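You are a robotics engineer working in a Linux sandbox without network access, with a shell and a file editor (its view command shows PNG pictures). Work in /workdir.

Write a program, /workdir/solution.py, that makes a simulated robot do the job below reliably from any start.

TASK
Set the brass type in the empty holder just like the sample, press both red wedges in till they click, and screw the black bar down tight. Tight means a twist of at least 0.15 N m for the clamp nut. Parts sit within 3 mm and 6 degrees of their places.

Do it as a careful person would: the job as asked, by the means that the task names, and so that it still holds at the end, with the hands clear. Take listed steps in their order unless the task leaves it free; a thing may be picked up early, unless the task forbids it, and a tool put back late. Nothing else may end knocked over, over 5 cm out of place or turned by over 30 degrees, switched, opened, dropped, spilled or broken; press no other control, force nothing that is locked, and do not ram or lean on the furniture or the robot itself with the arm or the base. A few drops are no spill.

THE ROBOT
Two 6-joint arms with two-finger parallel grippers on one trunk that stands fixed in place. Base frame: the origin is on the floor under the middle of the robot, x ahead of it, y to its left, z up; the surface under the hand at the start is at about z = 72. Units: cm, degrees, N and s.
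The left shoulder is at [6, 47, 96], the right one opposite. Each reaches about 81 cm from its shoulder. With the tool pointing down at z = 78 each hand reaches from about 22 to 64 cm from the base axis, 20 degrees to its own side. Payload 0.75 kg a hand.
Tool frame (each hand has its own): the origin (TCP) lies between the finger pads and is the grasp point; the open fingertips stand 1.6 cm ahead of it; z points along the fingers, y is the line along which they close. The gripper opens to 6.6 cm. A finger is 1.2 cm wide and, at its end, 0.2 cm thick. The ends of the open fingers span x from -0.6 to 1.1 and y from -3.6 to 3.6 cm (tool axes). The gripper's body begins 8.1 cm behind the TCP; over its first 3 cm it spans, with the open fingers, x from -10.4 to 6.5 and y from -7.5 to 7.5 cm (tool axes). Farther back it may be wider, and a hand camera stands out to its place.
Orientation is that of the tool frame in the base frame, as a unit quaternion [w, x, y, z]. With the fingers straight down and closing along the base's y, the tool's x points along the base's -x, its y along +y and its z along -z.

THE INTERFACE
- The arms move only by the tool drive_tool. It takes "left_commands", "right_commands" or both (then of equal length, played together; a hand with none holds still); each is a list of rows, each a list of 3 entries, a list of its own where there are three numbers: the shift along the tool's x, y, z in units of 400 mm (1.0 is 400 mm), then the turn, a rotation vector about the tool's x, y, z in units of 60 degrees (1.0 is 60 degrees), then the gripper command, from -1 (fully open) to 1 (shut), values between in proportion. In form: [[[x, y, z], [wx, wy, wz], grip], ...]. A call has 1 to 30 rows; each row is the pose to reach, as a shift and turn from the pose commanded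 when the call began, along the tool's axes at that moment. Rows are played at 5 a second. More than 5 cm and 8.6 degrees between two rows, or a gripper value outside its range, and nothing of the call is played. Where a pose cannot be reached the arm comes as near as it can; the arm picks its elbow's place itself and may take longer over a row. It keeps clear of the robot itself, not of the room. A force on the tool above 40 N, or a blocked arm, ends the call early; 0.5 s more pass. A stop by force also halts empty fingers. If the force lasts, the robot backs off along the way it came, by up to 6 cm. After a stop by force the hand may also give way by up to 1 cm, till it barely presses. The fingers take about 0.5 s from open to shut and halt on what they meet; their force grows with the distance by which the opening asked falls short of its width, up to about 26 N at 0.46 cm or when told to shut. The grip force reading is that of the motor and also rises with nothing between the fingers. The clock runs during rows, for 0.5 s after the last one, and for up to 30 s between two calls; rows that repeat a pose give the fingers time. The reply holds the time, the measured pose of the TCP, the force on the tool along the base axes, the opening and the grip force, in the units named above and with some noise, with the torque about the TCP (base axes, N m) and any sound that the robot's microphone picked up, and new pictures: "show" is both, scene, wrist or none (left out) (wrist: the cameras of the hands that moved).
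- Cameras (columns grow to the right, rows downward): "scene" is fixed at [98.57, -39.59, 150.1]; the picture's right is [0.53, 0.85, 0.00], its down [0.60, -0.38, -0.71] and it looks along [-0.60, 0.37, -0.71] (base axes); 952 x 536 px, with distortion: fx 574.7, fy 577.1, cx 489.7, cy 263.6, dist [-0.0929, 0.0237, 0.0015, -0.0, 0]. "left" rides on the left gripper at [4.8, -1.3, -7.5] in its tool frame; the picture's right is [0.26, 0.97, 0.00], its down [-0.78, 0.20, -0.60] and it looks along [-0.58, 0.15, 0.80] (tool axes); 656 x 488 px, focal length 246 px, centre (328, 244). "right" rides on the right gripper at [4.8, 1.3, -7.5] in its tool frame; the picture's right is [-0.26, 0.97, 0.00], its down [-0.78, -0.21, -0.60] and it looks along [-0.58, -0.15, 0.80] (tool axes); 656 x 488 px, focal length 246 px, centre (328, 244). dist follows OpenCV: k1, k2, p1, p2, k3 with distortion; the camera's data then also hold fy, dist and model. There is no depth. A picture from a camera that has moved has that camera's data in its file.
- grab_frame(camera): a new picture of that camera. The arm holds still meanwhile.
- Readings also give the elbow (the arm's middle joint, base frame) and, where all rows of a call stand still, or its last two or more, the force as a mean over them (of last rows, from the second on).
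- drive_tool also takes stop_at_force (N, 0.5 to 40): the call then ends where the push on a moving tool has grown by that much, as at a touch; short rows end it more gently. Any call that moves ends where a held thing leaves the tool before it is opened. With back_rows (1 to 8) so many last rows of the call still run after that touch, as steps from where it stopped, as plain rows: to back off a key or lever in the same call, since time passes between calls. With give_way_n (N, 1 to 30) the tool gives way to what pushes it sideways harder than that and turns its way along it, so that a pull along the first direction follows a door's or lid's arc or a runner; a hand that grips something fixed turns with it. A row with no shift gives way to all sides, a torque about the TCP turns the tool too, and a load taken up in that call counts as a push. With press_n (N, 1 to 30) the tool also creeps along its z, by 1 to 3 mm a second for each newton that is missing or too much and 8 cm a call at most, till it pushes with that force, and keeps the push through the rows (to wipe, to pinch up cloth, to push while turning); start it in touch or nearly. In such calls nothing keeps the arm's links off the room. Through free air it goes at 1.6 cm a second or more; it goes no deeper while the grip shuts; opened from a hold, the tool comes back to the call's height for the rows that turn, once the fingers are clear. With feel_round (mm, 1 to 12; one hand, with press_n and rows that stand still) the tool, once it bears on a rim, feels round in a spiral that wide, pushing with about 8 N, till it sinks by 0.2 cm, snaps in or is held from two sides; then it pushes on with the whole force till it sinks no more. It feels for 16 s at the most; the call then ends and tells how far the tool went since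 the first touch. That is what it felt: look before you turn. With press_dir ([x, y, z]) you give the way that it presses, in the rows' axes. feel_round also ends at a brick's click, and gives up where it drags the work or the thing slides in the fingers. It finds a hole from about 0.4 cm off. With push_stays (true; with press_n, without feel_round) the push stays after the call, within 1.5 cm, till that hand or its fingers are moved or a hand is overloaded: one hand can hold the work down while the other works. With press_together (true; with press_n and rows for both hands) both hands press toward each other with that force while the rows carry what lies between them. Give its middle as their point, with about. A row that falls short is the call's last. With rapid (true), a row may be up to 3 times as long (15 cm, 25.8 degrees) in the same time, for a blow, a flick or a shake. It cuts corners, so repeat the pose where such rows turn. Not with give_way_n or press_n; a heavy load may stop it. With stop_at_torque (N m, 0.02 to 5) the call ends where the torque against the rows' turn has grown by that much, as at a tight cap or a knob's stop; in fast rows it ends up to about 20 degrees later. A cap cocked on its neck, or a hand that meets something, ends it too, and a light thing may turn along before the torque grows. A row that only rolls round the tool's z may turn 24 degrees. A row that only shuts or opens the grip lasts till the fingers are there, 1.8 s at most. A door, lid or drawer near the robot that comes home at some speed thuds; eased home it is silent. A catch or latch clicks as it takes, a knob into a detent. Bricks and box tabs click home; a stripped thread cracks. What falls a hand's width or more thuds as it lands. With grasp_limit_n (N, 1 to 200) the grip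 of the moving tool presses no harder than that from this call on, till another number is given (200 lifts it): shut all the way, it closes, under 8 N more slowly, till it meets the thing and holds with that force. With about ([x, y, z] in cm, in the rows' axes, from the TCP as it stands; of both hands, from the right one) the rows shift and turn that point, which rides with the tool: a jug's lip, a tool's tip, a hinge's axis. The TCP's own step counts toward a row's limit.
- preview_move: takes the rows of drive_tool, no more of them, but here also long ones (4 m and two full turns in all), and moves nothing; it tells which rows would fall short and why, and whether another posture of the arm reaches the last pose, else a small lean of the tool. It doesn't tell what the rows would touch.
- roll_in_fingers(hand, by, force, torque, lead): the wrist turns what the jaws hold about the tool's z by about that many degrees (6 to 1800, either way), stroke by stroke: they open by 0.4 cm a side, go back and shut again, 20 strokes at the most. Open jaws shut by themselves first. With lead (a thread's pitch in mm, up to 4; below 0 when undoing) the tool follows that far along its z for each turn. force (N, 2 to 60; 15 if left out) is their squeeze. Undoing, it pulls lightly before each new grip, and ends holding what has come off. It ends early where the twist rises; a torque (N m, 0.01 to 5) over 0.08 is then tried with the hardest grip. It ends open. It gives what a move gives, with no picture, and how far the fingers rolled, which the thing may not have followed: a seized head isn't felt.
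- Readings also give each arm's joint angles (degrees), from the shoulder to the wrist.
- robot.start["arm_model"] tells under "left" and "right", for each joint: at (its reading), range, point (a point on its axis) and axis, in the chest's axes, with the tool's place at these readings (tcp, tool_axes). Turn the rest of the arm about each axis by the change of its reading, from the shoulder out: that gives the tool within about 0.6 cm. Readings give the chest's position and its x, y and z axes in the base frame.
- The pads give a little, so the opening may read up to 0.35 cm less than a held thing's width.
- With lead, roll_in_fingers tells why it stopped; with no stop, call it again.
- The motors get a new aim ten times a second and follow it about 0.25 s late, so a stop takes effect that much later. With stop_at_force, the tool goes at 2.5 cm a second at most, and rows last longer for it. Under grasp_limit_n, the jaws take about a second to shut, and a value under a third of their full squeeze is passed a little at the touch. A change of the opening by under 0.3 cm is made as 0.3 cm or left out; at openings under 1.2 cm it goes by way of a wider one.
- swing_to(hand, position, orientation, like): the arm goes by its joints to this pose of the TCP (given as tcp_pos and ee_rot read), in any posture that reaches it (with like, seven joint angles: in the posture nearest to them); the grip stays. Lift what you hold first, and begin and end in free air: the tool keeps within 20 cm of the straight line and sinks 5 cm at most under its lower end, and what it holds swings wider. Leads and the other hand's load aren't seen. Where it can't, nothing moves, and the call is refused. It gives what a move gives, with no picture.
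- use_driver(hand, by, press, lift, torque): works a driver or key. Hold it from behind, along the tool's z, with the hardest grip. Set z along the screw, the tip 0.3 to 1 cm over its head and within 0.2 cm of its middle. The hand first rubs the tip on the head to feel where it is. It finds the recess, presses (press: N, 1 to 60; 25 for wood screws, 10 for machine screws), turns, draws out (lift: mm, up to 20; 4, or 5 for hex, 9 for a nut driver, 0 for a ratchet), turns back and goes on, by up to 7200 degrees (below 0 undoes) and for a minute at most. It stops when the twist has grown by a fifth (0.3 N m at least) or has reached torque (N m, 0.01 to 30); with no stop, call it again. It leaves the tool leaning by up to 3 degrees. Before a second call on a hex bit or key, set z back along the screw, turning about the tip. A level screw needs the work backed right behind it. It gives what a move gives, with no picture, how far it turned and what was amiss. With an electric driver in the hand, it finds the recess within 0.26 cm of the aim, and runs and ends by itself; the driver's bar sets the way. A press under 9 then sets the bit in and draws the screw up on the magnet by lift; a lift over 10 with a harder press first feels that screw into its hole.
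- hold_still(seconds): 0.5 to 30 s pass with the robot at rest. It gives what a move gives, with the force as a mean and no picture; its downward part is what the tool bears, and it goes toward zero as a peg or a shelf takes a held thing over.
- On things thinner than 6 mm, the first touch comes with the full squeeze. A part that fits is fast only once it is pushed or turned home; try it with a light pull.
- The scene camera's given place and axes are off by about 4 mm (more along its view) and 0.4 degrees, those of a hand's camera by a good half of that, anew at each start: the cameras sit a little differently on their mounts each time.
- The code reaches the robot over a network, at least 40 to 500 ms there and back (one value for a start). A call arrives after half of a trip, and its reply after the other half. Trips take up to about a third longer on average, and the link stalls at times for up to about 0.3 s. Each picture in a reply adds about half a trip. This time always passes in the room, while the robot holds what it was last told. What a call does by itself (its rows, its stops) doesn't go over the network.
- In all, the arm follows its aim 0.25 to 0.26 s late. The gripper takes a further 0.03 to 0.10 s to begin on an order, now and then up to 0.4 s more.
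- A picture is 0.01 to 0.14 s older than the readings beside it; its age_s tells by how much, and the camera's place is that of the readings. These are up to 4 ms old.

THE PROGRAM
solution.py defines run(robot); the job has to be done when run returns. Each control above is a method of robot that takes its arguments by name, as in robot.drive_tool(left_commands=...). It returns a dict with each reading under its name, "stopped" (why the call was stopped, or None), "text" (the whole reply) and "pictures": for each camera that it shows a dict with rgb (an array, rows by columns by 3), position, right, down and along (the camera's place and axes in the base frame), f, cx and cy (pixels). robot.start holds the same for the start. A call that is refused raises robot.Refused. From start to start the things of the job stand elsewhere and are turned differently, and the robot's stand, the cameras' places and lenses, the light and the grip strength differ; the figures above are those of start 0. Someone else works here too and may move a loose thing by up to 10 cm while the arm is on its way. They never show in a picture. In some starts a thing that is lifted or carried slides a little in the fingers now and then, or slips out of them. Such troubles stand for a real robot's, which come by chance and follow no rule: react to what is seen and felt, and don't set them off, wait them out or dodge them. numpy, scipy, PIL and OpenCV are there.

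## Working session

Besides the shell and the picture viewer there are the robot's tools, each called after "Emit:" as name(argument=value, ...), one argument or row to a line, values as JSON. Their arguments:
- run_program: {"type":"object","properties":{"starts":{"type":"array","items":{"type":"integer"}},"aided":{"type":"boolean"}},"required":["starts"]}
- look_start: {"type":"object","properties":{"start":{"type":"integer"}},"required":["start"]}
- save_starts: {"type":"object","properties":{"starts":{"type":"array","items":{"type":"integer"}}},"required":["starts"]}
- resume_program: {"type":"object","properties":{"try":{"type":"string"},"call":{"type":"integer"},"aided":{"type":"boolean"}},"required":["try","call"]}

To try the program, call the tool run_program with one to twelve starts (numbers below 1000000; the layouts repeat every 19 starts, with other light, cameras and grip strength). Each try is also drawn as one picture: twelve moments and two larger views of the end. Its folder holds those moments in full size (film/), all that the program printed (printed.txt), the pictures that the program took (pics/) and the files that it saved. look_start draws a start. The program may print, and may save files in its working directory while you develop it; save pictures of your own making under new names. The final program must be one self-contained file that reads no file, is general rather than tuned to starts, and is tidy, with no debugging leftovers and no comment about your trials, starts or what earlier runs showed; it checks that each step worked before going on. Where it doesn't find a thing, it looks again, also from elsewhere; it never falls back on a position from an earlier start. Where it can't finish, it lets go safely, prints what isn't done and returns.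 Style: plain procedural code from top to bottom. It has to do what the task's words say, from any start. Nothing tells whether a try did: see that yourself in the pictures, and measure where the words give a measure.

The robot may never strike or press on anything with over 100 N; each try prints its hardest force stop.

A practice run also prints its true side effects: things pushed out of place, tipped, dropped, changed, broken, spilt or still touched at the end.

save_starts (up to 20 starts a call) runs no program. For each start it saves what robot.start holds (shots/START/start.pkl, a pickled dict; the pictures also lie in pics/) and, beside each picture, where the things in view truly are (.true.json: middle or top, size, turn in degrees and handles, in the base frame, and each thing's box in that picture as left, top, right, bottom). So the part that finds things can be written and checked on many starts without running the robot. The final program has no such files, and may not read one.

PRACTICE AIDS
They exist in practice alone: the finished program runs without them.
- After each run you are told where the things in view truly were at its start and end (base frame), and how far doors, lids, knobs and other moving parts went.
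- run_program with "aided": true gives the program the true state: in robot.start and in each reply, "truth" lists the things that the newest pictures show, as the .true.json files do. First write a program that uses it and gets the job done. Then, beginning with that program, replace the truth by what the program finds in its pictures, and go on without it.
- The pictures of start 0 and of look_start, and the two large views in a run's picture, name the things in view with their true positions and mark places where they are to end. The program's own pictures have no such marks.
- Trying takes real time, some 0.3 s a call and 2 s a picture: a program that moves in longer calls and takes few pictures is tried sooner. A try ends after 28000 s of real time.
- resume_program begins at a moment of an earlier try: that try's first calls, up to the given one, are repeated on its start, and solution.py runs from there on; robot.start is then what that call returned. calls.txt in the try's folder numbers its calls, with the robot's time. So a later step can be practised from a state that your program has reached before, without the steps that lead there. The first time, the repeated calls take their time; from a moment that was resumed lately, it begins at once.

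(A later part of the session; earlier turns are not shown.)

```bash
cd /workdir; cat src/80*
```

```text
# ---------------------------------------------------------------- the rows of type

def read_sample():
    """The places of all types in the holder, row by row, as the sample shows them. A row is read whole from one picture."""
    rows, views, (x, y, _) = {ROW_X: None, -ROW_X: None}, [], state.sample[:3, 3]
    for _ in range(8):
        points = carry(state.sample, np.vstack([grid(row_x, row_x, -7, 6, FLOOR + GLYPH_TOP, 1)[0] for row_x in rows if not rows[row_x]]))
        views.append(look(points, np.ones(len(points)), 20, lambda eyes: unlike(views, points.mean(0), eyes).clip(0, .25))[0])
        finds = spot_faces(views[-1], list(GLYPHS), FLOOR, (x - 7, x + 7, y - 11, y + 11))
        for find in finds:
            find.pose = inverse(state.sample) @ find.pose
        for row_x in rows:
            row = sorted((find for find in finds if abs(find.pose[0, 3] - row_x) < 2 and find.match > .8), key=lambda find: find.pose[1, 3])
            widths = np.array([WIDTH[find.kind] for find in row])
            places = np.cumsum(widths) - widths / 2 - CHANNEL_END
            if abs(2 * CHANNEL_END - widths.sum() - WIDTH["wedge"]) < .6 and np.ptp(places - [find.pose[1, 3] for find in row]) < .45:
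                rows[row_x] = [Record(kind=find.kind, x=row_x, y=place, yaw=90 * np.sign(find.pose[1, 0]), part=None)
                               for find, place in zip(row, places)]
        if all(rows.values()):
            return rows[ROW_X] + rows[-ROW_X]
    raise Trouble("the sample could not be read")


def leaning(slot, lean, y, inward=0., lift=0., yaw=None):
    """A type's pose in its channel, tipped over one edge of its foot, which lies by the wall."""
    side = np.sign(lean) or 1
    edge = shift(slot.x + side * (CHANNEL_HALF - .06 - FOOT_TOP * np.sin(np.radians(abs(lean))) - inward), y, FLOOR + lift)
    return edge @ turn(1, lean) @ shift(-side * FOOT_HALF) @ turn(2, slot.yaw if yaw is None else yaw)


def slim_obstacles(x):
    """The obstacles, with the types in one row shortened: fingers may brush along these."""
    return [(pose, half - (0, .2 * (abs(pose[0, 3] - x) < .5 and pose[2, 3] > RIM), 0)) for pose, half in obstacles()]


def row_slack(x):
    """How far the last type in a row stands short of its place."""
    slots = [slot for slot in state.slots if slot.x == x and slot.part]
    return max(slots[-1].part.pose[1, 3] - slots[-1].y, 0) if slots else 0.


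def ways_into_row(slot, hand, tools, widths):
    """Ways to bring a type into its row, and what each costs with each grasp.

    Held across the row, a type is slid home in the hand. Otherwise it is let go short of its place.
    """
    boxes, across, along = obstacles(), abs(tools[:, 1, 1]) > .95, abs(tools[:, 0, 1]) > .95
    free = slot.y + row_slack(slot.x)
    room = CHANNEL_END - .15 - free - WIDTH[slot.kind] / 2
    ways, costs = [], []
    for yaw, lean, ahead in itertools.product((slot.yaw, -slot.yaw)[:1 + (slot.kind == "flower")], (-16, -24, 16), (.6, 1.3)):
        start = free + min(ahead, room)
        entry = pose_costs(hand, leaning(slot, lean, start, .6, .3, yaw) @ tools, widths, boxes) + ahead
        for rest, short in itertools.product(np.sign(lean) * np.array([0, 5, 9]), (0, start - slot.y)):
            some = np.flatnonzero(np.isfinite(entry) & (across | (short > 0)))
            some = some[joint_room(joints_for(hand, leaning(slot, rest, start, yaw=yaw) @ tools[some])) > 1]
            last = leaning(slot, rest, slot.y + short, yaw=yaw) @ tools[some]
            cost = np.full(len(tools), np.inf)
            cost[some] = entry[some] / 2 + abs(rest) / 8 + 3 * (short > 0) + 5 * along[some] + (
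                pose_costs(hand, last, widths[some] + .5, boxes, 0) if short else pose_costs(hand, last, widths[some], slim_obstacles(slot.x), 0)) / 2
            ways.append(Record(yaw=yaw, lean=lean, start=start, rest=rest, short=short))
            costs.append(cost)
    return ways, np.array(costs)


def choose_way(part, ways_for, first_pose):
    """Carries a part over the start of its best way, looks how it is held, and chooses the way anew."""
    ways, costs = ways_for(part.hand, part.grasp[None], np.array([part.width]))
    way = ways[costs.argmin()]
    hover(part.hand, first_pose(way) @ part.grasp)
    see_in_hand(part, over_holder=True)
    ways, costs = ways_for(part.hand, part.grasp[None], np.array([part.width]))
    say('way', costs.argmin(), way if isinstance(way, Record) else gap(np.eye(4), ways[costs.argmin()]), float(costs.min()))  # DEV
    return ways[costs.argmin()] if np.isfinite(costs.min()) else way


def inspect_type(slot, part, hand):
    """Makes sure that a type stands flat in its channel, the right way round, and notes where."""
    y, yaw = part.pose[1, 3], 90 * np.sign(part.pose[1, 0])
    seats = [leaning(slot, 0, y + step, .06, yaw=yaw) for step in (0, .5, -.5, 1., 1.6)]
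    mishaps = [leaning(slot, lean, y + step, .3, yaw=yaw) for lean in (-14, 14) for step in (0, .6)]
    mishaps += [seats[0] @ turn(2, 180)] * (part.kind not in ("flower", "S")) + [shift(x, 0, RIM - FLOOR) @ seats[0] for x in (-.4, .4)]
    part.placed = inspect(part, hand, seats, (.06, .4, .03, .5, .5, 1.2), mishaps)
    slot.part = part if part.placed else None
    if not part.placed:
        raise Trouble("the " + part.kind + " does not stand flat in its row")
    part.pose = leaning(slot, 0, part.pose[1, 3], yaw=yaw)


def check_rows():
    """Looks whether the types that were set still stand in their rows; any that does not is to be set anew."""
    slots = [slot for slot in state.slots if slot.part]
    for _ in range(2):
        if slots:
            view = look(np.array([carry(slot.part.pose, (0, 0, GLYPH_TOP)) for slot in slots]), np.ones(len(slots)), 19)[0]
            sight_holder(view, (0, 0, RIM))
            for find in spot_faces(view, list(GLYPHS), FLOOR, (-6, 6, -10, 10)):
                slots = [slot for slot in slots if slot.kind != find.kind or size(middle(slot.part) - middle(find)) > .5]
    say('rows in doubt', *[slot.kind for slot in slots])  # DEV
    for slot in slots:
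        inspect_type(slot, slot.part, look(middle(slot.part)[None], np.ones(1), 16)[0].hand)


def fill_rows(count):
    """Makes sure that the first so many places are filled."""
    if state.rows_in_doubt:
        check_rows()
    state.rows_in_doubt = True
    for slot in state.slots[:count]:
        if not slot.part or slot is state.slots[count - 1]:
            set_type(slot)
    state.rows_in_doubt = False


def set_type(slot):
    ways_for = functools.partial(ways_into_row, slot)
    if not slot.part:
        part = fetch(slot.kind, lambda *grasp: ways_for(*grasp)[1].min(0))
        hand = part.hand
        way = choose_way(part, ways_for, lambda way: leaning(slot, way.lean, way.start, .6, .35, way.yaw))
        side = np.sign(way.lean)
        entry = leaning(slot, way.lean, way.start, .6, .35, way.yaw) @ part.grasp
        move(hand, [shift(z=2.) @ entry, entry])
        poses = [leaning(slot, way.lean, way.start, 0, .3, way.yaw), leaning(slot, way.lean, way.start, yaw=way.yaw),
                 leaning(slot, way.rest, way.start, yaw=way.yaw)]
        move(hand, [pose @ part.grasp for pose in poses], 4., [(2 * side, 0, 0), (2 * side, 0, -3), (side, 0, -3)])
        say('down', gap(poses[-1], tool_now(hand) @ inverse(part.grasp)), state.opening[hand], state.joints[hand][1])  # DEV
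        last = leaning(slot, way.rest, slot.y + way.short, yaw=way.yaw)
        if not way.short:
            move(hand, [last @ part.grasp] * 2, 4., [(0, 0, 0), (0, -4, -1)], rest=2)
            say('slid', gap(last, tool_now(hand) @ inverse(part.grasp)))  # DEV
        move(hand, [tool_now(hand)], 4., [(0, 0, -.5) if way.short else (0, -1, -.5)], rest=0)
        let_go(part, .6 if way.short else PLAY)
        part.pose = leaning(slot, 0, part.pose[1, 3], yaw=way.yaw)
        rise(hand)
        inspect_type(slot, part, hand)
    for _ in range(2):
        if row_slack(slot.x) > .35:
            hand = shove(slot.part, -90, row_slack(slot.x), 2.)
            if hand:
                inspect_type(slot, slot.part, hand)
    for other in state.slots:
        if other.part and other.x == slot.x:
            other.part.pose[1, 3] = min(other.part.pose[1, 3], other.y + row_slack(slot.x))


# ---------------------------------------------------------------- the wedges

WEDGE_Y = CHANNEL_END - .84


def ways_for_wedge(x, hand, tools, widths):
    """Poses in which a wedge, held across the row, is let go in its gap, and what each costs with each grasp."""
    boxes = obstacles() + [box(shift(x, WEDGE_Y - 1, FLOOR), (-1.5, -2, 1), (1.5, .15, BODY_TOP))]
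    ways, costs, across = [], [], np.flatnonzero(abs(tools[:, 1, 1]) > .95)
    for yaw, lean in itertools.product((-90, 90), range(0, -31, -6)):
        ways.append(shift(x - WEDGE_HALF + lean / 200, WEDGE_Y, FLOOR + .2) @ turn(1, lean) @ shift(WEDGE_HALF) @ turn(2, yaw))
        costs.append(np.full(len(tools), np.inf))
        costs[-1][across] = abs(lean) / 6 + pose_costs(hand, ways[-1] @ tools[across], widths[across] + .4, boxes, 0)
    return ways, np.array(costs)


def set_wedge(x):
    """Packs a row with a wedge, stands the wedge in the gap behind it and presses it home."""
    ways_for = functools.partial(ways_for_wedge, x)
    part = fetch("wedge", lambda *grasp: ways_for(*grasp)[1].min(0))
    hand, aside = part.hand, shift(y=.4 + row_slack(x), z=.8)
    way = choose_way(part, ways_for, lambda way: aside @ way)
    move(hand, [shift(z=2.) @ aside @ way @ part.grasp, aside @ way @ part.grasp])
    move(hand, [shift(y=-.2, z=.8) @ way @ part.grasp] * 2, 3., [(0, 0, 0), (0, -3, 0)], rest=2)
    say('packed', gap(way, tool_now(hand) @ inverse(part.grasp)))  # DEV
    touch = np.clip(gap(way, tool_now(hand) @ inverse(part.grasp))[1], -.3, .1)
    for back in (.15, .35, -.05, .5):
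        tool = shift(y=touch + back) @ way @ part.grasp
        move(hand, [shift(z=.8) @ tool, tool], 3.)
        if gap(tool, tool_now(hand))[2] < .35:
            break
    seat = shift(x, WEDGE_Y, FLOOR) @ turn(2, 90 * np.sign(way[1, 0]))
    seats, play = [shift(step) @ seat for step in (0, -.3, .3)], (.2, .1, .08, 2, 2, 2)
    for tries_left in range(3, -1, -1):
        settle(hand, tool, (.09, .2, .15, 9), inverse(part.grasp)[:3, 3], tries=8)
        move(hand, [tool_now(hand)], 3., [(0, 0, -2)])
        say('lowered', back, gap(way, tool_now(hand) @ inverse(part.grasp)))  # DEV
        released = tool_now(hand)
        set_jaws(hand, part.width - .1, 2)
        let_go(part)
        rise(hand)
        score, pose = ranked_fits([look_down(hand, seat[:3, 3])], "wedge", seats, play, obstacles(part))[0]
        part.pose = pose if score > .3 else seat
        miss = gap(part.pose, seat)[:2]
        say('centred', score, miss)  # DEV
        if size(miss) < .14 or not tries_left:
            break
        state.asked[hand] = part.width + PLAY
        move(hand, [shift(z=2.) @ released, released])
        settle(hand, released, (.12, .2, .2, 9))
        set_jaws(hand, 0.)
        part.hand, tool = hand, shift(*miss, .2) @ tool_now(hand)
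    mishaps = [nudged(seat, (0, y, z, lean, 0, 0)) @ flip for flip in (np.eye(4), UPSIDE_DOWN)
               for y, z, lean in ((0, 0, 0), (.5, .6, 18), (.4, .6, 0), (-.2, .3, -18))]
    for _ in range(2):
        top = carry(part.pose, (0, 0, WEDGE_TOP))
        hand, part.placed = press(part, top, (3, 7, 11, 15, 18, 21, 24, 26, 28), ((x, WEDGE_Y, 0) - top) * (1, 1, 0))
        if part.placed or not inspect(part, hand, seats, play, mishaps):
            break
    if not part.placed:
        part.up = np.zeros(3)
        raise Trouble("the wedge did not click")
    part.pose = seat
    for slot in state.slots:
        if slot.x == x:
            slot.part.pose[1, 3] = slot.y
```

```bash
cd /workdir; cat src/70*
```

```text
# ---------------------------------------------------------------- taking and putting down

DENSITY = {"wedge": .001, "nut": .006, "bar": .006}
PLAY = 1.3


def weight_of(kind):
    return sum(np.prod(np.subtract(high, low)) for low, high in SOLIDS[kind]) * DENSITY.get(kind, .007)


@functools.cache
def grasps(kind):
    """Ways to hold a part: tool poses in its frame, the widths between the jaws and what each costs."""
    if kind in ("nut", "bar"):
        width, height = (2 * NUT_RADIUS, .65) if kind == "nut" else (2 * KNOB_RADIUS, 1.6)
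        jaws = [(turn(2, yaw) @ shift(x), width) for yaw in range(0, 180, 15) for x in (0, -.3, .3) if kind == "nut" or not x]
        spots, tilts = [(0, 0, height + z) for z in (0, .15)], np.arange(-18, 19) * 7.5
    elif kind == "wedge":
        jaws = [(np.eye(4), 2 * WEDGE_HALF), (turn(2, 90), WIDTH[kind]), (turn(0, 90), WEDGE_TOP)]
        spots, tilts = [(x, 0, 1.3 + z) for x, z in ((0, 0), (-.25, 0), (.25, 0), (0, -.3), (0, .3))], np.arange(0, 360, 7.5)
    else:
        slant = np.degrees(np.arctan2(WIDTH[kind], 2 * BODY_HALF))
        jaws = [(np.eye(4), 2 * BODY_HALF), (turn(2, 90), WIDTH[kind])]
        jaws += [(turn(2, side * slant), size((WIDTH[kind], 2 * BODY_HALF))) for side in (-1, 1)]
        spots = [(x, 0, 1.6 + z) for x, z in ((0, 0), (0, .5), (-.35, .25), (.35, .25), (-.45, .7), (.45, .7))]
        tilts = np.arange(0, 360, 7.5)
    ways = [(frame(spot) @ axes @ turn(1, 180 + tilt) @ turn(2, flip) @ frame(-TIP), width,
             size(np.subtract(spot, spots[0])) + 5 * size(axes[:3, 3]))
            for (axes, width), spot, tilt, flip in itertools.product(jaws, spots, tilts, (0, 180))]
    tools, widths, costs = map(np.array, zip(*ways))
    tips = (tools @ frame(TIP))[:, :3, 3]
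    plain, kept = size(tips - spots[kind in GLYPHS]) < .01, (kind != "bar") | (tools[:, 2, 2] < -.7)
    if kind in GLYPHS:
        corners, past = abs(tools[:, :2, 1]).max(1) < .95, (tips[:, :2] * tools[:, :2, 2]).sum(1)
        finger = np.linspace(*finger_corners(0, 1)[:2], 12).reshape(-1, 3) * (1, 0, 1) @ np.swapaxes(tools[:, :3, :3], 1, 2) + tools[:, None, :3, 3]
        off_foot = np.where(abs(tools[:, 0, 1]) > .95, 1, np.maximum(abs(finger[..., 0]) - WIDTH[kind] / 2, finger[..., 2] - FOOT_TOP).min(1))
        kept = (off_foot > .35) & (~corners | ((tools[:, 2, 2] < -.55) & (past > -.01) & (past < .3)))
        costs = costs + 2.5 * corners + 4 * (.55 - off_foot).clip(0)
    return Record(tool=tools[kept], held=tools[kept], width=widths[kept], cost=costs[kept], plain=plain[kept])


def rough_grasps(part, count=9000):
    """Askew and shallow grasps, to get a part out of a tight place. The jaws then square the part up."""
    ways, uniform = grasps(part.kind), state.random.uniform
    chosen = state.random.choice(np.flatnonzero((part.pose @ ways.tool)[:, 2, 2] < -.6), count)
    tips = part.pose @ ways.tool[chosen] @ frame(TIP)
    top = carry(part.pose, part_corners(part.kind))[:, 2].max()
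    level = abs(tips[:, 2, 1]) < .3
    lift, lean, yaw = uniform(0, 1, count) * (top - .5 - tips[:, 2, 3]), uniform(-20, 20, count), uniform(-15, 15, count)
    held = shift(z=lift) @ tips
    askew = nudged(held, np.c_[np.zeros((count, 3)), tips[:, :3, 0] * lean[:, None] + np.outer(yaw, (0, 0, 1))])
    tool, held = ((inverse(part.pose) @ poses @ frame(-TIP))[level] for poses in (askew, held))
    return Record(tool=tool, held=held, width=ways.width[chosen][level],
                  cost=(ways.cost[chosen] + lift + (lean / 20)**2 + (yaw / 15)**2)[level])


def pose_costs(hand, tools, openings, boxes, least=.12):
    """What it costs a hand to work at each tool pose; infinite where it cannot."""
    shape, tools = tools.shape[:-2], tools.reshape(-1, 4, 4)
    openings, costs = np.broadcast_to(openings, shape).ravel(), np.full(len(tools), np.inf)
    chosen = np.flatnonzero(tools[:, 2, 2] < -.6)
    joints, raised = joints_for(hand, tools[chosen]), joints_for(hand, shift(z=5.) @ tools[chosen])
    room = np.minimum(joint_room(joints), joint_room(raised) + 2)
    good = (room > 3) & (abs(joints - raised).max(1) < 40)
    chosen, joints, room = chosen[good], joints[good], room[good]
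    costs[chosen] = 6 / room + 2 * (1 + tools[chosen, 2, 2]) + (35 - joints[:, 2]).clip(0) / 20 + (25 - joints[:, 4]).clip(0) / 20
    for opening in np.unique(openings[chosen]):
        some = chosen[openings[chosen] == opening]
        space = clearance(tools[some], hand_points(opening), boxes, .8)
        costs[some] += np.where(space > least, 6 * (.8 - space)**2, np.inf)
    return costs.reshape(shape)


def cheapest(costs, count):
    order = np.argsort(costs)[:count]
    return order[np.isfinite(costs[order])]


def free_spots(part, count):
    """Places on bare table, well away from other things and within reach of both arms if possible."""
    spots = grid(-13, 5, -16, 40, 0, 1).reshape(-1, 3)
    bare = cv2.blur(table_texture(state.scene)[1], (5 * MAP_SCALE,) * 2)
    bare = sample(bare, (spots[None, :, 1::-1] - MAP[0, 0, 1::-1]) * MAP_SCALE)[0]
    space = np.full(len(spots), 6.)
    for pose, half in obstacles(part):
        space = np.minimum(space, size((abs((spots + (0, 0, 1) - pose[:3, 3]) @ pose[:3, :3]) - half).clip(0)))
    reach = np.max([size(spots[:, :2] - state.model.arms[hand].shoulder[:2, 3]) for hand in HANDS], 0)
    scores = np.where((space > 3) & (bare > .5), space + 3 * bare - reach / 4 + 100, 0)
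    chosen = []
    while len(chosen) < count and scores.max() > 0:
        chosen.append(spots[scores.argmax()])
        scores[size(spots - chosen[-1]) < 5] = 0
    return chosen


def resting_places(part):
    """Poses in which a part may be put down on the table: upright, or also lying if it is not upright now."""
    rests = resting_poses(part.kind)[:1 if part.pose[2, 2] > .7 else 5]
    stops = np.array([frame(spot) @ turn(2, yaw) @ rest for spot in free_spots(part, 4)
                      for yaw in range(0, 360, 15) for rest in rests]).reshape(-1, 4, 4)
    if part.kind == "bar":
        return stops[clearance(stops, grid(-BAR_LENGTH / 2, BAR_LENGTH / 2, 0, 0, 1.9, .6)[:, 0], obstacles(part), 2.) > 1.8]
    return stops


def taking_costs(part, ways, play=PLAY, boxes=None, least=.12):
    boxes = obstacles(part) if boxes is None else boxes
    return np.array([ways.cost + pose_costs(hand, part.pose @ ways.tool, ways.width + play, boxes, least) for hand in HANDS])


def plan_grasp(part, goal_costs, direct=True):
    """Chooses a hand and a grasp. Where none serves the goal too, it also gives a pose to put the part down in."""
    ways, boxes, play = grasps(part.kind), obstacles(part), PLAY
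    take, finish = taking_costs(part, ways), np.array([goal_costs(hand, ways.tool, ways.width) for hand in HANDS])
    h, way = np.unravel_index((take + finish).argmin(), take.shape)
    best = Record(cost=(take + finish)[h, way] if direct else np.inf, hand=HANDS[h], grasp=ways.tool[way],
                  held=ways.tool[way], width=ways.width[way], play=play, stop=None)
    if best.cost < 9:
        return best
    stops = resting_places(part)

    def at_stops(hand, options, some):
        return pose_costs(hand, stops[:, None] @ options.held[some], options.width[some] + PLAY, boxes) + options.cost[some]

    onward = np.full(len(stops), np.inf)
    for hand, last in zip(HANDS, finish):
        some = cheapest(last + ways.cost + 3 * (ways.cost > .45), 40)
        onward = np.minimum(onward, (at_stops(hand, ways, some) + last[some]).min(1, initial=np.inf))
    if part.pose[2, 2] < .7:
        between = np.hstack([at_stops(hand, ways, np.flatnonzero(ways.plain)) for hand in HANDS])
        for _ in range(2):
            onward = np.minimum(onward, 3 + (between + (between + onward[:, None]).min(0, initial=np.inf)).min(1))
    for rough in (False, True):
        if rough:
            ways, play = rough_grasps(part), .9
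            take = taking_costs(part, ways, play, least=-.05) + 4
        for hand, first in zip(HANDS, take):
            some = cheapest(first, 30) if rough else np.union1d(cheapest(first, 30), cheapest(first + 99 * ~ways.plain, 60))
            costs = at_stops(hand, ways, some) + first[some] + onward[:, None] + 3
            if costs.min(initial=np.inf) < best.cost:
                stop, way = np.unravel_index(costs.argmin(), costs.shape)
                best = Record(cost=costs.min(), hand=hand, grasp=ways.tool[some[way]], held=ways.held[some[way]],
                              width=ways.width[some[way]], play=play, stop=stops[stop])
        if take.min() < 3.5 and np.isfinite(best.cost):
            break
    return best


def hover(hand, tool):
    """Brings the hand over a pose, at the height for travel."""
    height = max(TRAVEL_HEIGHT - carry(tool, riding_points(hand))[:, 2].min(), .5)
    joints = joints_for(hand, shift(z=height) @ tool)
    if joint_room(joints) < -1:
        raise Trouble("a pose is out of reach")
    travel(hand, joints)


def fit_in_hand(view, kind, tool, grasp):
    """The best of several fits round the grasp that is expected: a score, and the part's pose."""
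    view = Record(**{**vars(view), "hidden": cv2.erode(view.hidden, np.ones((13, 13)))})
    tip, best = tool @ frame(TIP), (-1, None)
    spread, doubt = {"bar": ([.12, .08, .1, 3, 4, 1], .1), "nut": ([.15, .1, .1, .5, 1, .5], .15),
                     "wedge": ([.15, .1, .08, .3, .3, .3], .3)}.get(kind, ([.2, .12, .15, 1, .7, 1], .12))
    slides = [(x, z, 0, 0) for x, z in ((0, 0), (-.2, 0), (.2, 0), (0, .4), (-.45, 0), (.45, 0), (0, -.4), (-.4, .6), (.4, .6), (0, 1))]
    swings = [(x, z, swing, 0) for swing in (-8, 8, -16, 16, -26, 26) for x, z, _, _ in slides[:4]]
    pitches = [(0, 0, swing, pitch) for swing in (0, -6, 6) for pitch in (-2, 2, -4, 4, -6.5, 6.5) if kind == "bar"]
    for tried, (x, z, swing, pitch) in enumerate(slides + swings + pitches):
        tipped = nudged(tip, np.r_[0, 0, 0, pitch * unit(np.cross(tip[:3, 1], (0, 0, 1)))])
        start = tipped @ shift(x, 0, z) @ turn(1, swing) @ frame(-TIP) @ inverse(grasp)
        pose, share, misfit = fit_part([view], kind, start, spread, tip, reaches=(10, 5, 3, 2)[kind != "bar":],
                                       silhouette=CONTRAST if kind == "wedge" else None)
        slid = gap(tip, pose @ grasp @ frame(TIP))
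        score = share * (1 - misfit) - doubt * (size(slid[:3]) + bool(swing) * (kind != "bar")) - .003 * size(slid[3:])
        best = max(best, (score, pose), key=lambda fit: fit[0])
        if tried >= 2 and best[0] > .7:
            break
    return best


def see_in_hand(part, over_holder=False):
    """Finds out how a part now sits between the fingers. Over the holder, the grasp takes up the arm's error too."""
    hand = part.hand
    view = snap(hand)
    score, part.pose = fit_in_hand(view, part.kind, tool_now(hand), part.grasp)
    say('in hand', part.kind, score, state.opening[hand], gap(frame(TIP), inverse(tool_now(hand)) @ part.pose @ part.grasp @ frame(TIP)))  # DEV
    if score < .25 or state.opening[hand] < part.width - .6:
        raise Trouble("the " + part.kind + " is not in the hand as it should be")
    if over_holder:
        seen = inverse(view.pose) @ part.pose
        sight_holder(view, part.pose[:3, 3])
        part.pose = view.pose @ seen
    part.grasp = inverse(part.pose) @ tool_now(hand)


def sight_costs(hand, tools):
    """What it costs that the hand's camera looks at the fingertips aslant and not from straight above."""
    ray = tools[..., :3, :3] @ (TIP - MOUNT[hand][:3, 3])
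    return 15 * (1 + ray[..., 2] / size(ray))


def take(part, plan):
    """Picks a part up, after a last look from just above. Tells whether it still lay where it was."""
    hand = plan.hand
    say('plan', part.kind, hand, float(plan.cost), gap(np.eye(4), part.pose), 'tilt', np.degrees(np.arccos(-(part.pose @ plan.grasp)[2, 2])), 'w', plan.width, plan.stop is not None and gap(np.eye(4), plan.stop))  # DEV
    state.asked[hand] = FULL_OPENING
    hover(hand, part.pose @ plan.grasp)
    view = snap(hand)
    share = 0
    for x, y in ((0, 0), (.5, 0), (-.5, 0), (0, .5), (0, -.5)):
        if share < .7:
            fit = fit_part([view], part.kind, shift(x, y) @ part.pose, ON_TABLE * [1, 1, 4, 2, 2, part.kind != "nut"],
                           others=obstacles(part), reaches=(12, 8, 5, 3, 2))
            pose, share = fit[:2] if fit[1] >= share else (pose, share)
    just_found = not beside_holder(part) or state.last_seen is not None and size(middle(part) - state.last_seen) < .4
    if share < .55 and not just_found:
        say('not there', share)  # DEV
        forget(part)
        take_stock(view)
        survey(state.last_seen)
        return False
    part.pose, state.last_seen = pose if share > .55 else part.pose, None
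    tool = part.pose @ plan.grasp
    deeper = shift(z=-.35 * (part.kind == "nut")) @ tool
    state.asked[hand] = plan.width + plan.play
    move(hand, [shift(z=tool_now(hand)[2, 3] - tool[2, 3] - .3) @ tool, deeper])
    settle(hand, deeper)
    set_jaws(hand, 0, 4)
    if abs(state.opening[hand] - plan.width + .15) > .4:
        set_jaws(hand, plan.width + plan.play)
        forget(part)
        raise Trouble("the fingers missed the " + part.kind)
    off = carry(inverse(tool) @ tool_now(hand), TIP) - TIP
    part.grasp, part.hand, part.width, part.taken = plan.held @ shift(off[0], 0, off[2]), hand, plan.width, tool
    state.load[hand] = weight_of(part.kind)
    rise(hand)
    return True


def let_go(part, play=PLAY):
    hand = part.hand
    part.pose = tool_now(hand) @ inverse(part.grasp)
    part.hand, state.load[hand] = None, 0.
    set_jaws(hand, part.width + play)


def put_down(part, pose, checked=True):
    hand = part.hand
    hover(hand, pose @ part.grasp)
    if checked:
        see_in_hand(part)
    move(hand, [shift(z=.8) @ pose @ part.grasp, shift(z=-.25) @ pose @ part.grasp], 6.)
    let_go(part)
    part.pose, part.up = shift(*part.pose[:2, 3] - pose[:2, 3]) @ pose, pose[:3, 2] * size(part.up)
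    rise(hand)


def loose_parts(kind):
    """The parts of a kind that are not yet in place; only those in the holder if there are any."""
    parts = [part for part in state.parts if part.kind == kind and not part.placed]
    return [part for part in parts if carry(part.pose, part_corners(kind))[:, 2].min() > .7] or parts


def fetch(kind, goal_costs):
    """Gets a loose part of a kind into a hand, held in a way that suits its goal."""
    looks = 0
    survey()
    for _ in range(16):
        unclear = [part for part in loose_parts(kind) if kind == "wedge" and size(part.up) < .3 and looks < 8]
        if unclear and beside_holder(unclear[0]):
            take_stock(look(middle(unclear[0])[None], np.ones(1), 16)[0])
            survey(middle(unclear[0]))
            looks += 1
            continue
        plans = [(plan_grasp(part, goal_costs, not unclear and (kind == "wedge" or part.pose[2, 2] > .7)), part)
                 for part in loose_parts(kind)]
        plan, part = min(plans, key=lambda pair: pair[0].cost)
        upright = part.pose[2, 2] > .7
        if not np.isfinite(plan.cost):
            work_loose(part)
        elif take(part, plan):
            if plan.stop is None:
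                return part
            put_down(part, plan.stop)
            if kind in GLYPHS and not upright and part.pose[2, 2] > .7:
                forget(part)
        survey(state.last_seen)
    raise Trouble("the " + kind + " could not be picked up")


def inspect(part, hand, seats, play, mishaps):
    """Tells whether a part has one of its proper poses in the holder, within a play, and notes its pose.

    The hand that is over it looks first. In doubt, it is looked at from two more sides.
    """
    views = [look_down(hand, part.pose[:3, 3])]
    for enough in (.6, .55, .4):
        seated, astray = (ranked_fits(views[-2:], part.kind, guesses, spread, obstacles(part))[0]
                          for guesses, spread in ((seats, play), (mishaps, ANYHOW)))
        say('inspected', part.kind, seated[0], gap(seats[0], seated[1])[:3], astray[0], gap(seats[0], astray[1]).round(1))  # DEV
        alike = size(np.subtract(*(carry(fit[1], part_corners(part.kind)) for fit in (seated, astray)))).max() < .25
        if max(seated[0], astray[0] * alike) > max(enough, astray[0] - .1):
            part.pose = seated[1]
            return True
        if len(views) < 3:
            views.append(look_closely(middle(part) + (0, 0, 1), views[1:], obstacles(part)))
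    part.pose = astray[1]
    if astray[0] < .45:
        forget(part)
    return False


def forget(part):
    """Drops a part from the list, so that it is sought anew."""
    state.parts = [other for other in state.parts if other is not part]
    state.last_seen, state.last_pose = middle(part), part.pose


def free_hands():
    """Puts down whatever a hand still holds, and lifts both hands clear."""
    for hand in HANDS:
        part = held_by(hand)
        set_jaws(hand, state.asked[hand] if part else max(state.asked[hand], state.opening[hand] + .6))
        if part:
            part.pose = tool_now(hand) @ inverse(part.grasp)
        if part and state.opening[hand] < part.width - .8:
            forget(part)
            state.load[hand] = 0.
        rise(hand)
        if held_by(hand):
            stops = resting_places(part)
            costs = pose_costs(hand, stops @ part.grasp, part.width + PLAY, obstacles(), 0.)
            put_down(part, stops[costs.argmin()] if np.isfinite(costs).any() else part.taken @ inverse(part.grasp), False)


FINGER_TURNS = np.array([turn(2, azimuth) @ turn(1, 180 - tilt) @ turn(2, roll) for azimuth in range(0, 360, 15)
                         for tilt in np.arange(0, 53, 7.5) for roll in range(0, 360, 15)])


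def choose_finger(tools, costs_for):
    """The hand and the pose, out of many, that serve best to push a part with the shut fingertips."""
    costs = np.array([costs_for(hand) + (abs(state.joints[hand] - PARKED).max() < 8) * .3
                      + abs(np.nan_to_num(joints_for(hand, tools)) - state.joints[hand]).max(1) / 600 for hand in HANDS])
    if not np.isfinite(costs).any():
        return None, None
    hand, way = np.unravel_index(costs.argmin(), costs.shape)
    say('finger', HANDS[hand], float(costs.min()), 'tilt', np.degrees(np.arccos(-tools[way, 2, 2])), joints_for(HANDS[hand], tools[way]))  # DEV
    return HANDS[hand], tools[way]


def poke_pose(part, point):
    """A hand, and a pose in which its shut fingertips bear on a point of a part from above."""
    tools = FINGER_TURNS.copy()
    tips = np.vstack([finger_corners(0, side)[0] for side in (-1, 1)]) @ np.swapaxes(tools[:, :3, :3], 1, 2)
    bearing = np.exp(-tips[..., 2:] / .15)
    tools[:, :3, 3] = point - np.c_[((tips * bearing).sum(1) / bearing.sum(1))[:, :2], tips[..., 2].min(1)]
    return choose_finger(tools, lambda hand: pose_costs(hand, tools, 0., obstacles(part), 0.)
                         + (np.nan_to_num(joints_for(hand, tools)[:, 1]) - 61).clip(0))


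def shove_pose(part, azimuth, length):
    """A hand, and a pose in which its shut fingertips bear low on a part's side, to push it a length along.

    Of the bar, the higher end is pushed.
    """
    pose, corners = part.pose, part_corners(part.kind)[-8:]
    if part.kind == "bar":
        pose, corners = pose @ shift(9.6 * np.sign(pose[2, 0])), part_corners("bar")[:8] * (.13, 1, 1)
    corners = carry(pose, corners)
    course = shift(*corners.mean(0)[:2], corners[:, 2].min()) @ turn(2, azimuth)
    low, high = (bound(carry(inverse(course), corners), 0) for bound in (np.min, np.max))
    tools = course @ shift(low[0], 0, 1) @ FINGER_TURNS @ frame(-TIP)
    turns = FINGER_TURNS[np.max([joint_room(joints_for(hand, tools)) for hand in HANDS], 0) > -3]
    spots = frame(grid(0, 0, .45 - high[1], high[1] - .45, 0, (high[1] - .45) / 1.01)[:, 0])
    tools = (shift(z=np.arange(.5, 1.5, .3))[:, None, None] @ spots[:, None] @ turns @ frame(-TIP)).reshape(-1, 4, 4)
    points = np.vstack([np.linspace(*finger_corners(0, side)[:2], 30)[:20, 2:].reshape(-1, 3) for side in (-1, 1)])
    x, y, z = np.moveaxis(np.float32(points @ np.swapaxes(tools[:, :3, :3], 1, 2) + tools[:, None, :3, 3]), -1, 0)
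    x = np.where((abs(y) < high[1] + .1) & (z < high[2] + .15), x, -9)
    bearing = np.exp((x - x.max(1, keepdims=True)) / .05)
    side, height = ((values * bearing).sum(1) / bearing.sum(1) for values in (y, z))
    costs = 4 * (height - .6).clip(0) + abs(side) + 2 * (x.max(1) - x[:, [0, 1, 40, 41]].max(1))
    chosen = cheapest(np.where(height < min(1.7, high[2] - .3), costs, np.inf), 9000)
    tools = course @ shift(low[0] - x.max(1)[chosen]) @ tools[chosen]
    before, after = (course @ shift(step) @ inverse(course) @ tools for step in (-.4, length + .1))
    say('shove options', len(chosen))  # DEV
    return choose_finger(tools, lambda hand: costs[chosen] + (
        pose_costs(hand, before, 0., obstacles(part), .05) + pose_costs(hand, after, 0., obstacles(part), .05)) / 2)


def reach_finger(hand, part, tool):
    """Brings shut fingertips to just above a pose. Gives what makes up for the arm's error there."""
    state.asked[hand] = FULL_OPENING
    hover(hand, tool)
    view = look_down(hand, part.pose[:3, 3])
    error = tool_now(hand) @ state.model.arms[hand].mount @ inverse(view.pose)
    set_jaws(hand, 0.)
    move(hand, [error @ shift(z=2.) @ tool, error @ shift(z=.5) @ tool], 6.)
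    return error


def press(part, point, forces, drag=(0, 0, 0)):
    """Presses down on a point of a part with one force after another, and steers it aside by a drag.

    Gives the hand, and whether there was a click.
    """
    hand, tool = poke_pose(part, point)
    if not hand:
        raise Trouble("no finger can get at the " + part.kind)
    tool = reach_finger(hand, part, tool) @ tool
    settle(hand, shift(z=.3) @ tool, (.1, .1, .3, 9))
    state.heard, push, clicked = "", np.zeros(3), False
    for force in forces:
        push[2] = -force
        move(hand, [tool], 6., [push], rest=2)
        miss = carry(tool, TIP) + drag - carry(tool_now(hand), TIP)
        say('press', force, -miss, push[:2], state.joints[hand][1], state.heard)  # DEV
        clicked = "snap" in state.heard or "click" in state.heard
        if clicked or abs(miss[2]) > 1.2:
            break
        push = (push + 7 * miss).clip(-7, 7)
    move(hand, [shift(z=.5) @ tool_now(hand)], 3.)
    rise(hand)
    return hand, clicked


def shove(part, azimuth, length, force=1.):
    """Pushes a part a length along. Gives the hand, if one could get at it."""
    hand, tool = shove_pose(part, azimuth, length)
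    if hand:
        way = turn(2, azimuth)[:3, 0]
        tool = reach_finger(hand, part, frame(-.4 * way) @ tool) @ tool
        move(hand, [frame(-.4 * way) @ tool], 6.)
        move(hand, [frame(length * way) @ tool] * 2, 2.5, [.7 * way, force * way], rest=2)
        say('shoved', gap(frame(length * way) @ tool @ frame(TIP), tool_now(hand) @ frame(TIP))[:3])  # DEV
        move(hand, [frame(max(length - .5, -.4) * way) @ shift(z=.2) @ tool])
        part.pose = frame(length * way) @ part.pose
        rise(hand)
    return hand


def work_loose(part):
    """Pushes a part that no hand can take toward a place where one could."""
    pushes = []
    for azimuth, length in itertools.product(range(0, 360, 30), (.8, 1.6, 3.)):
        way = turn(2, azimuth)[:3, 0]
        if min(part_room(part, frame(share * length * way) @ shift(z=.3)) for share in (.5, 1)) > min(part_room(part), 0):
            moved = Record(kind=part.kind, pose=frame(length * way) @ part.pose)
            cost = taking_costs(moved, grasps(part.kind), boxes=obstacles(part), least=-.1).min()
            pushes.append((min(cost, 30) + way[0] * length + state.random.uniform(), azimuth, length))
    for _, azimuth, length in sorted(pushes)[:12]:
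        if shove(part, azimuth, length):
            say('worked loose', part.kind, azimuth, length)  # DEV
            return forget(part)
    raise Trouble("no hand can get at the " + part.kind)
```

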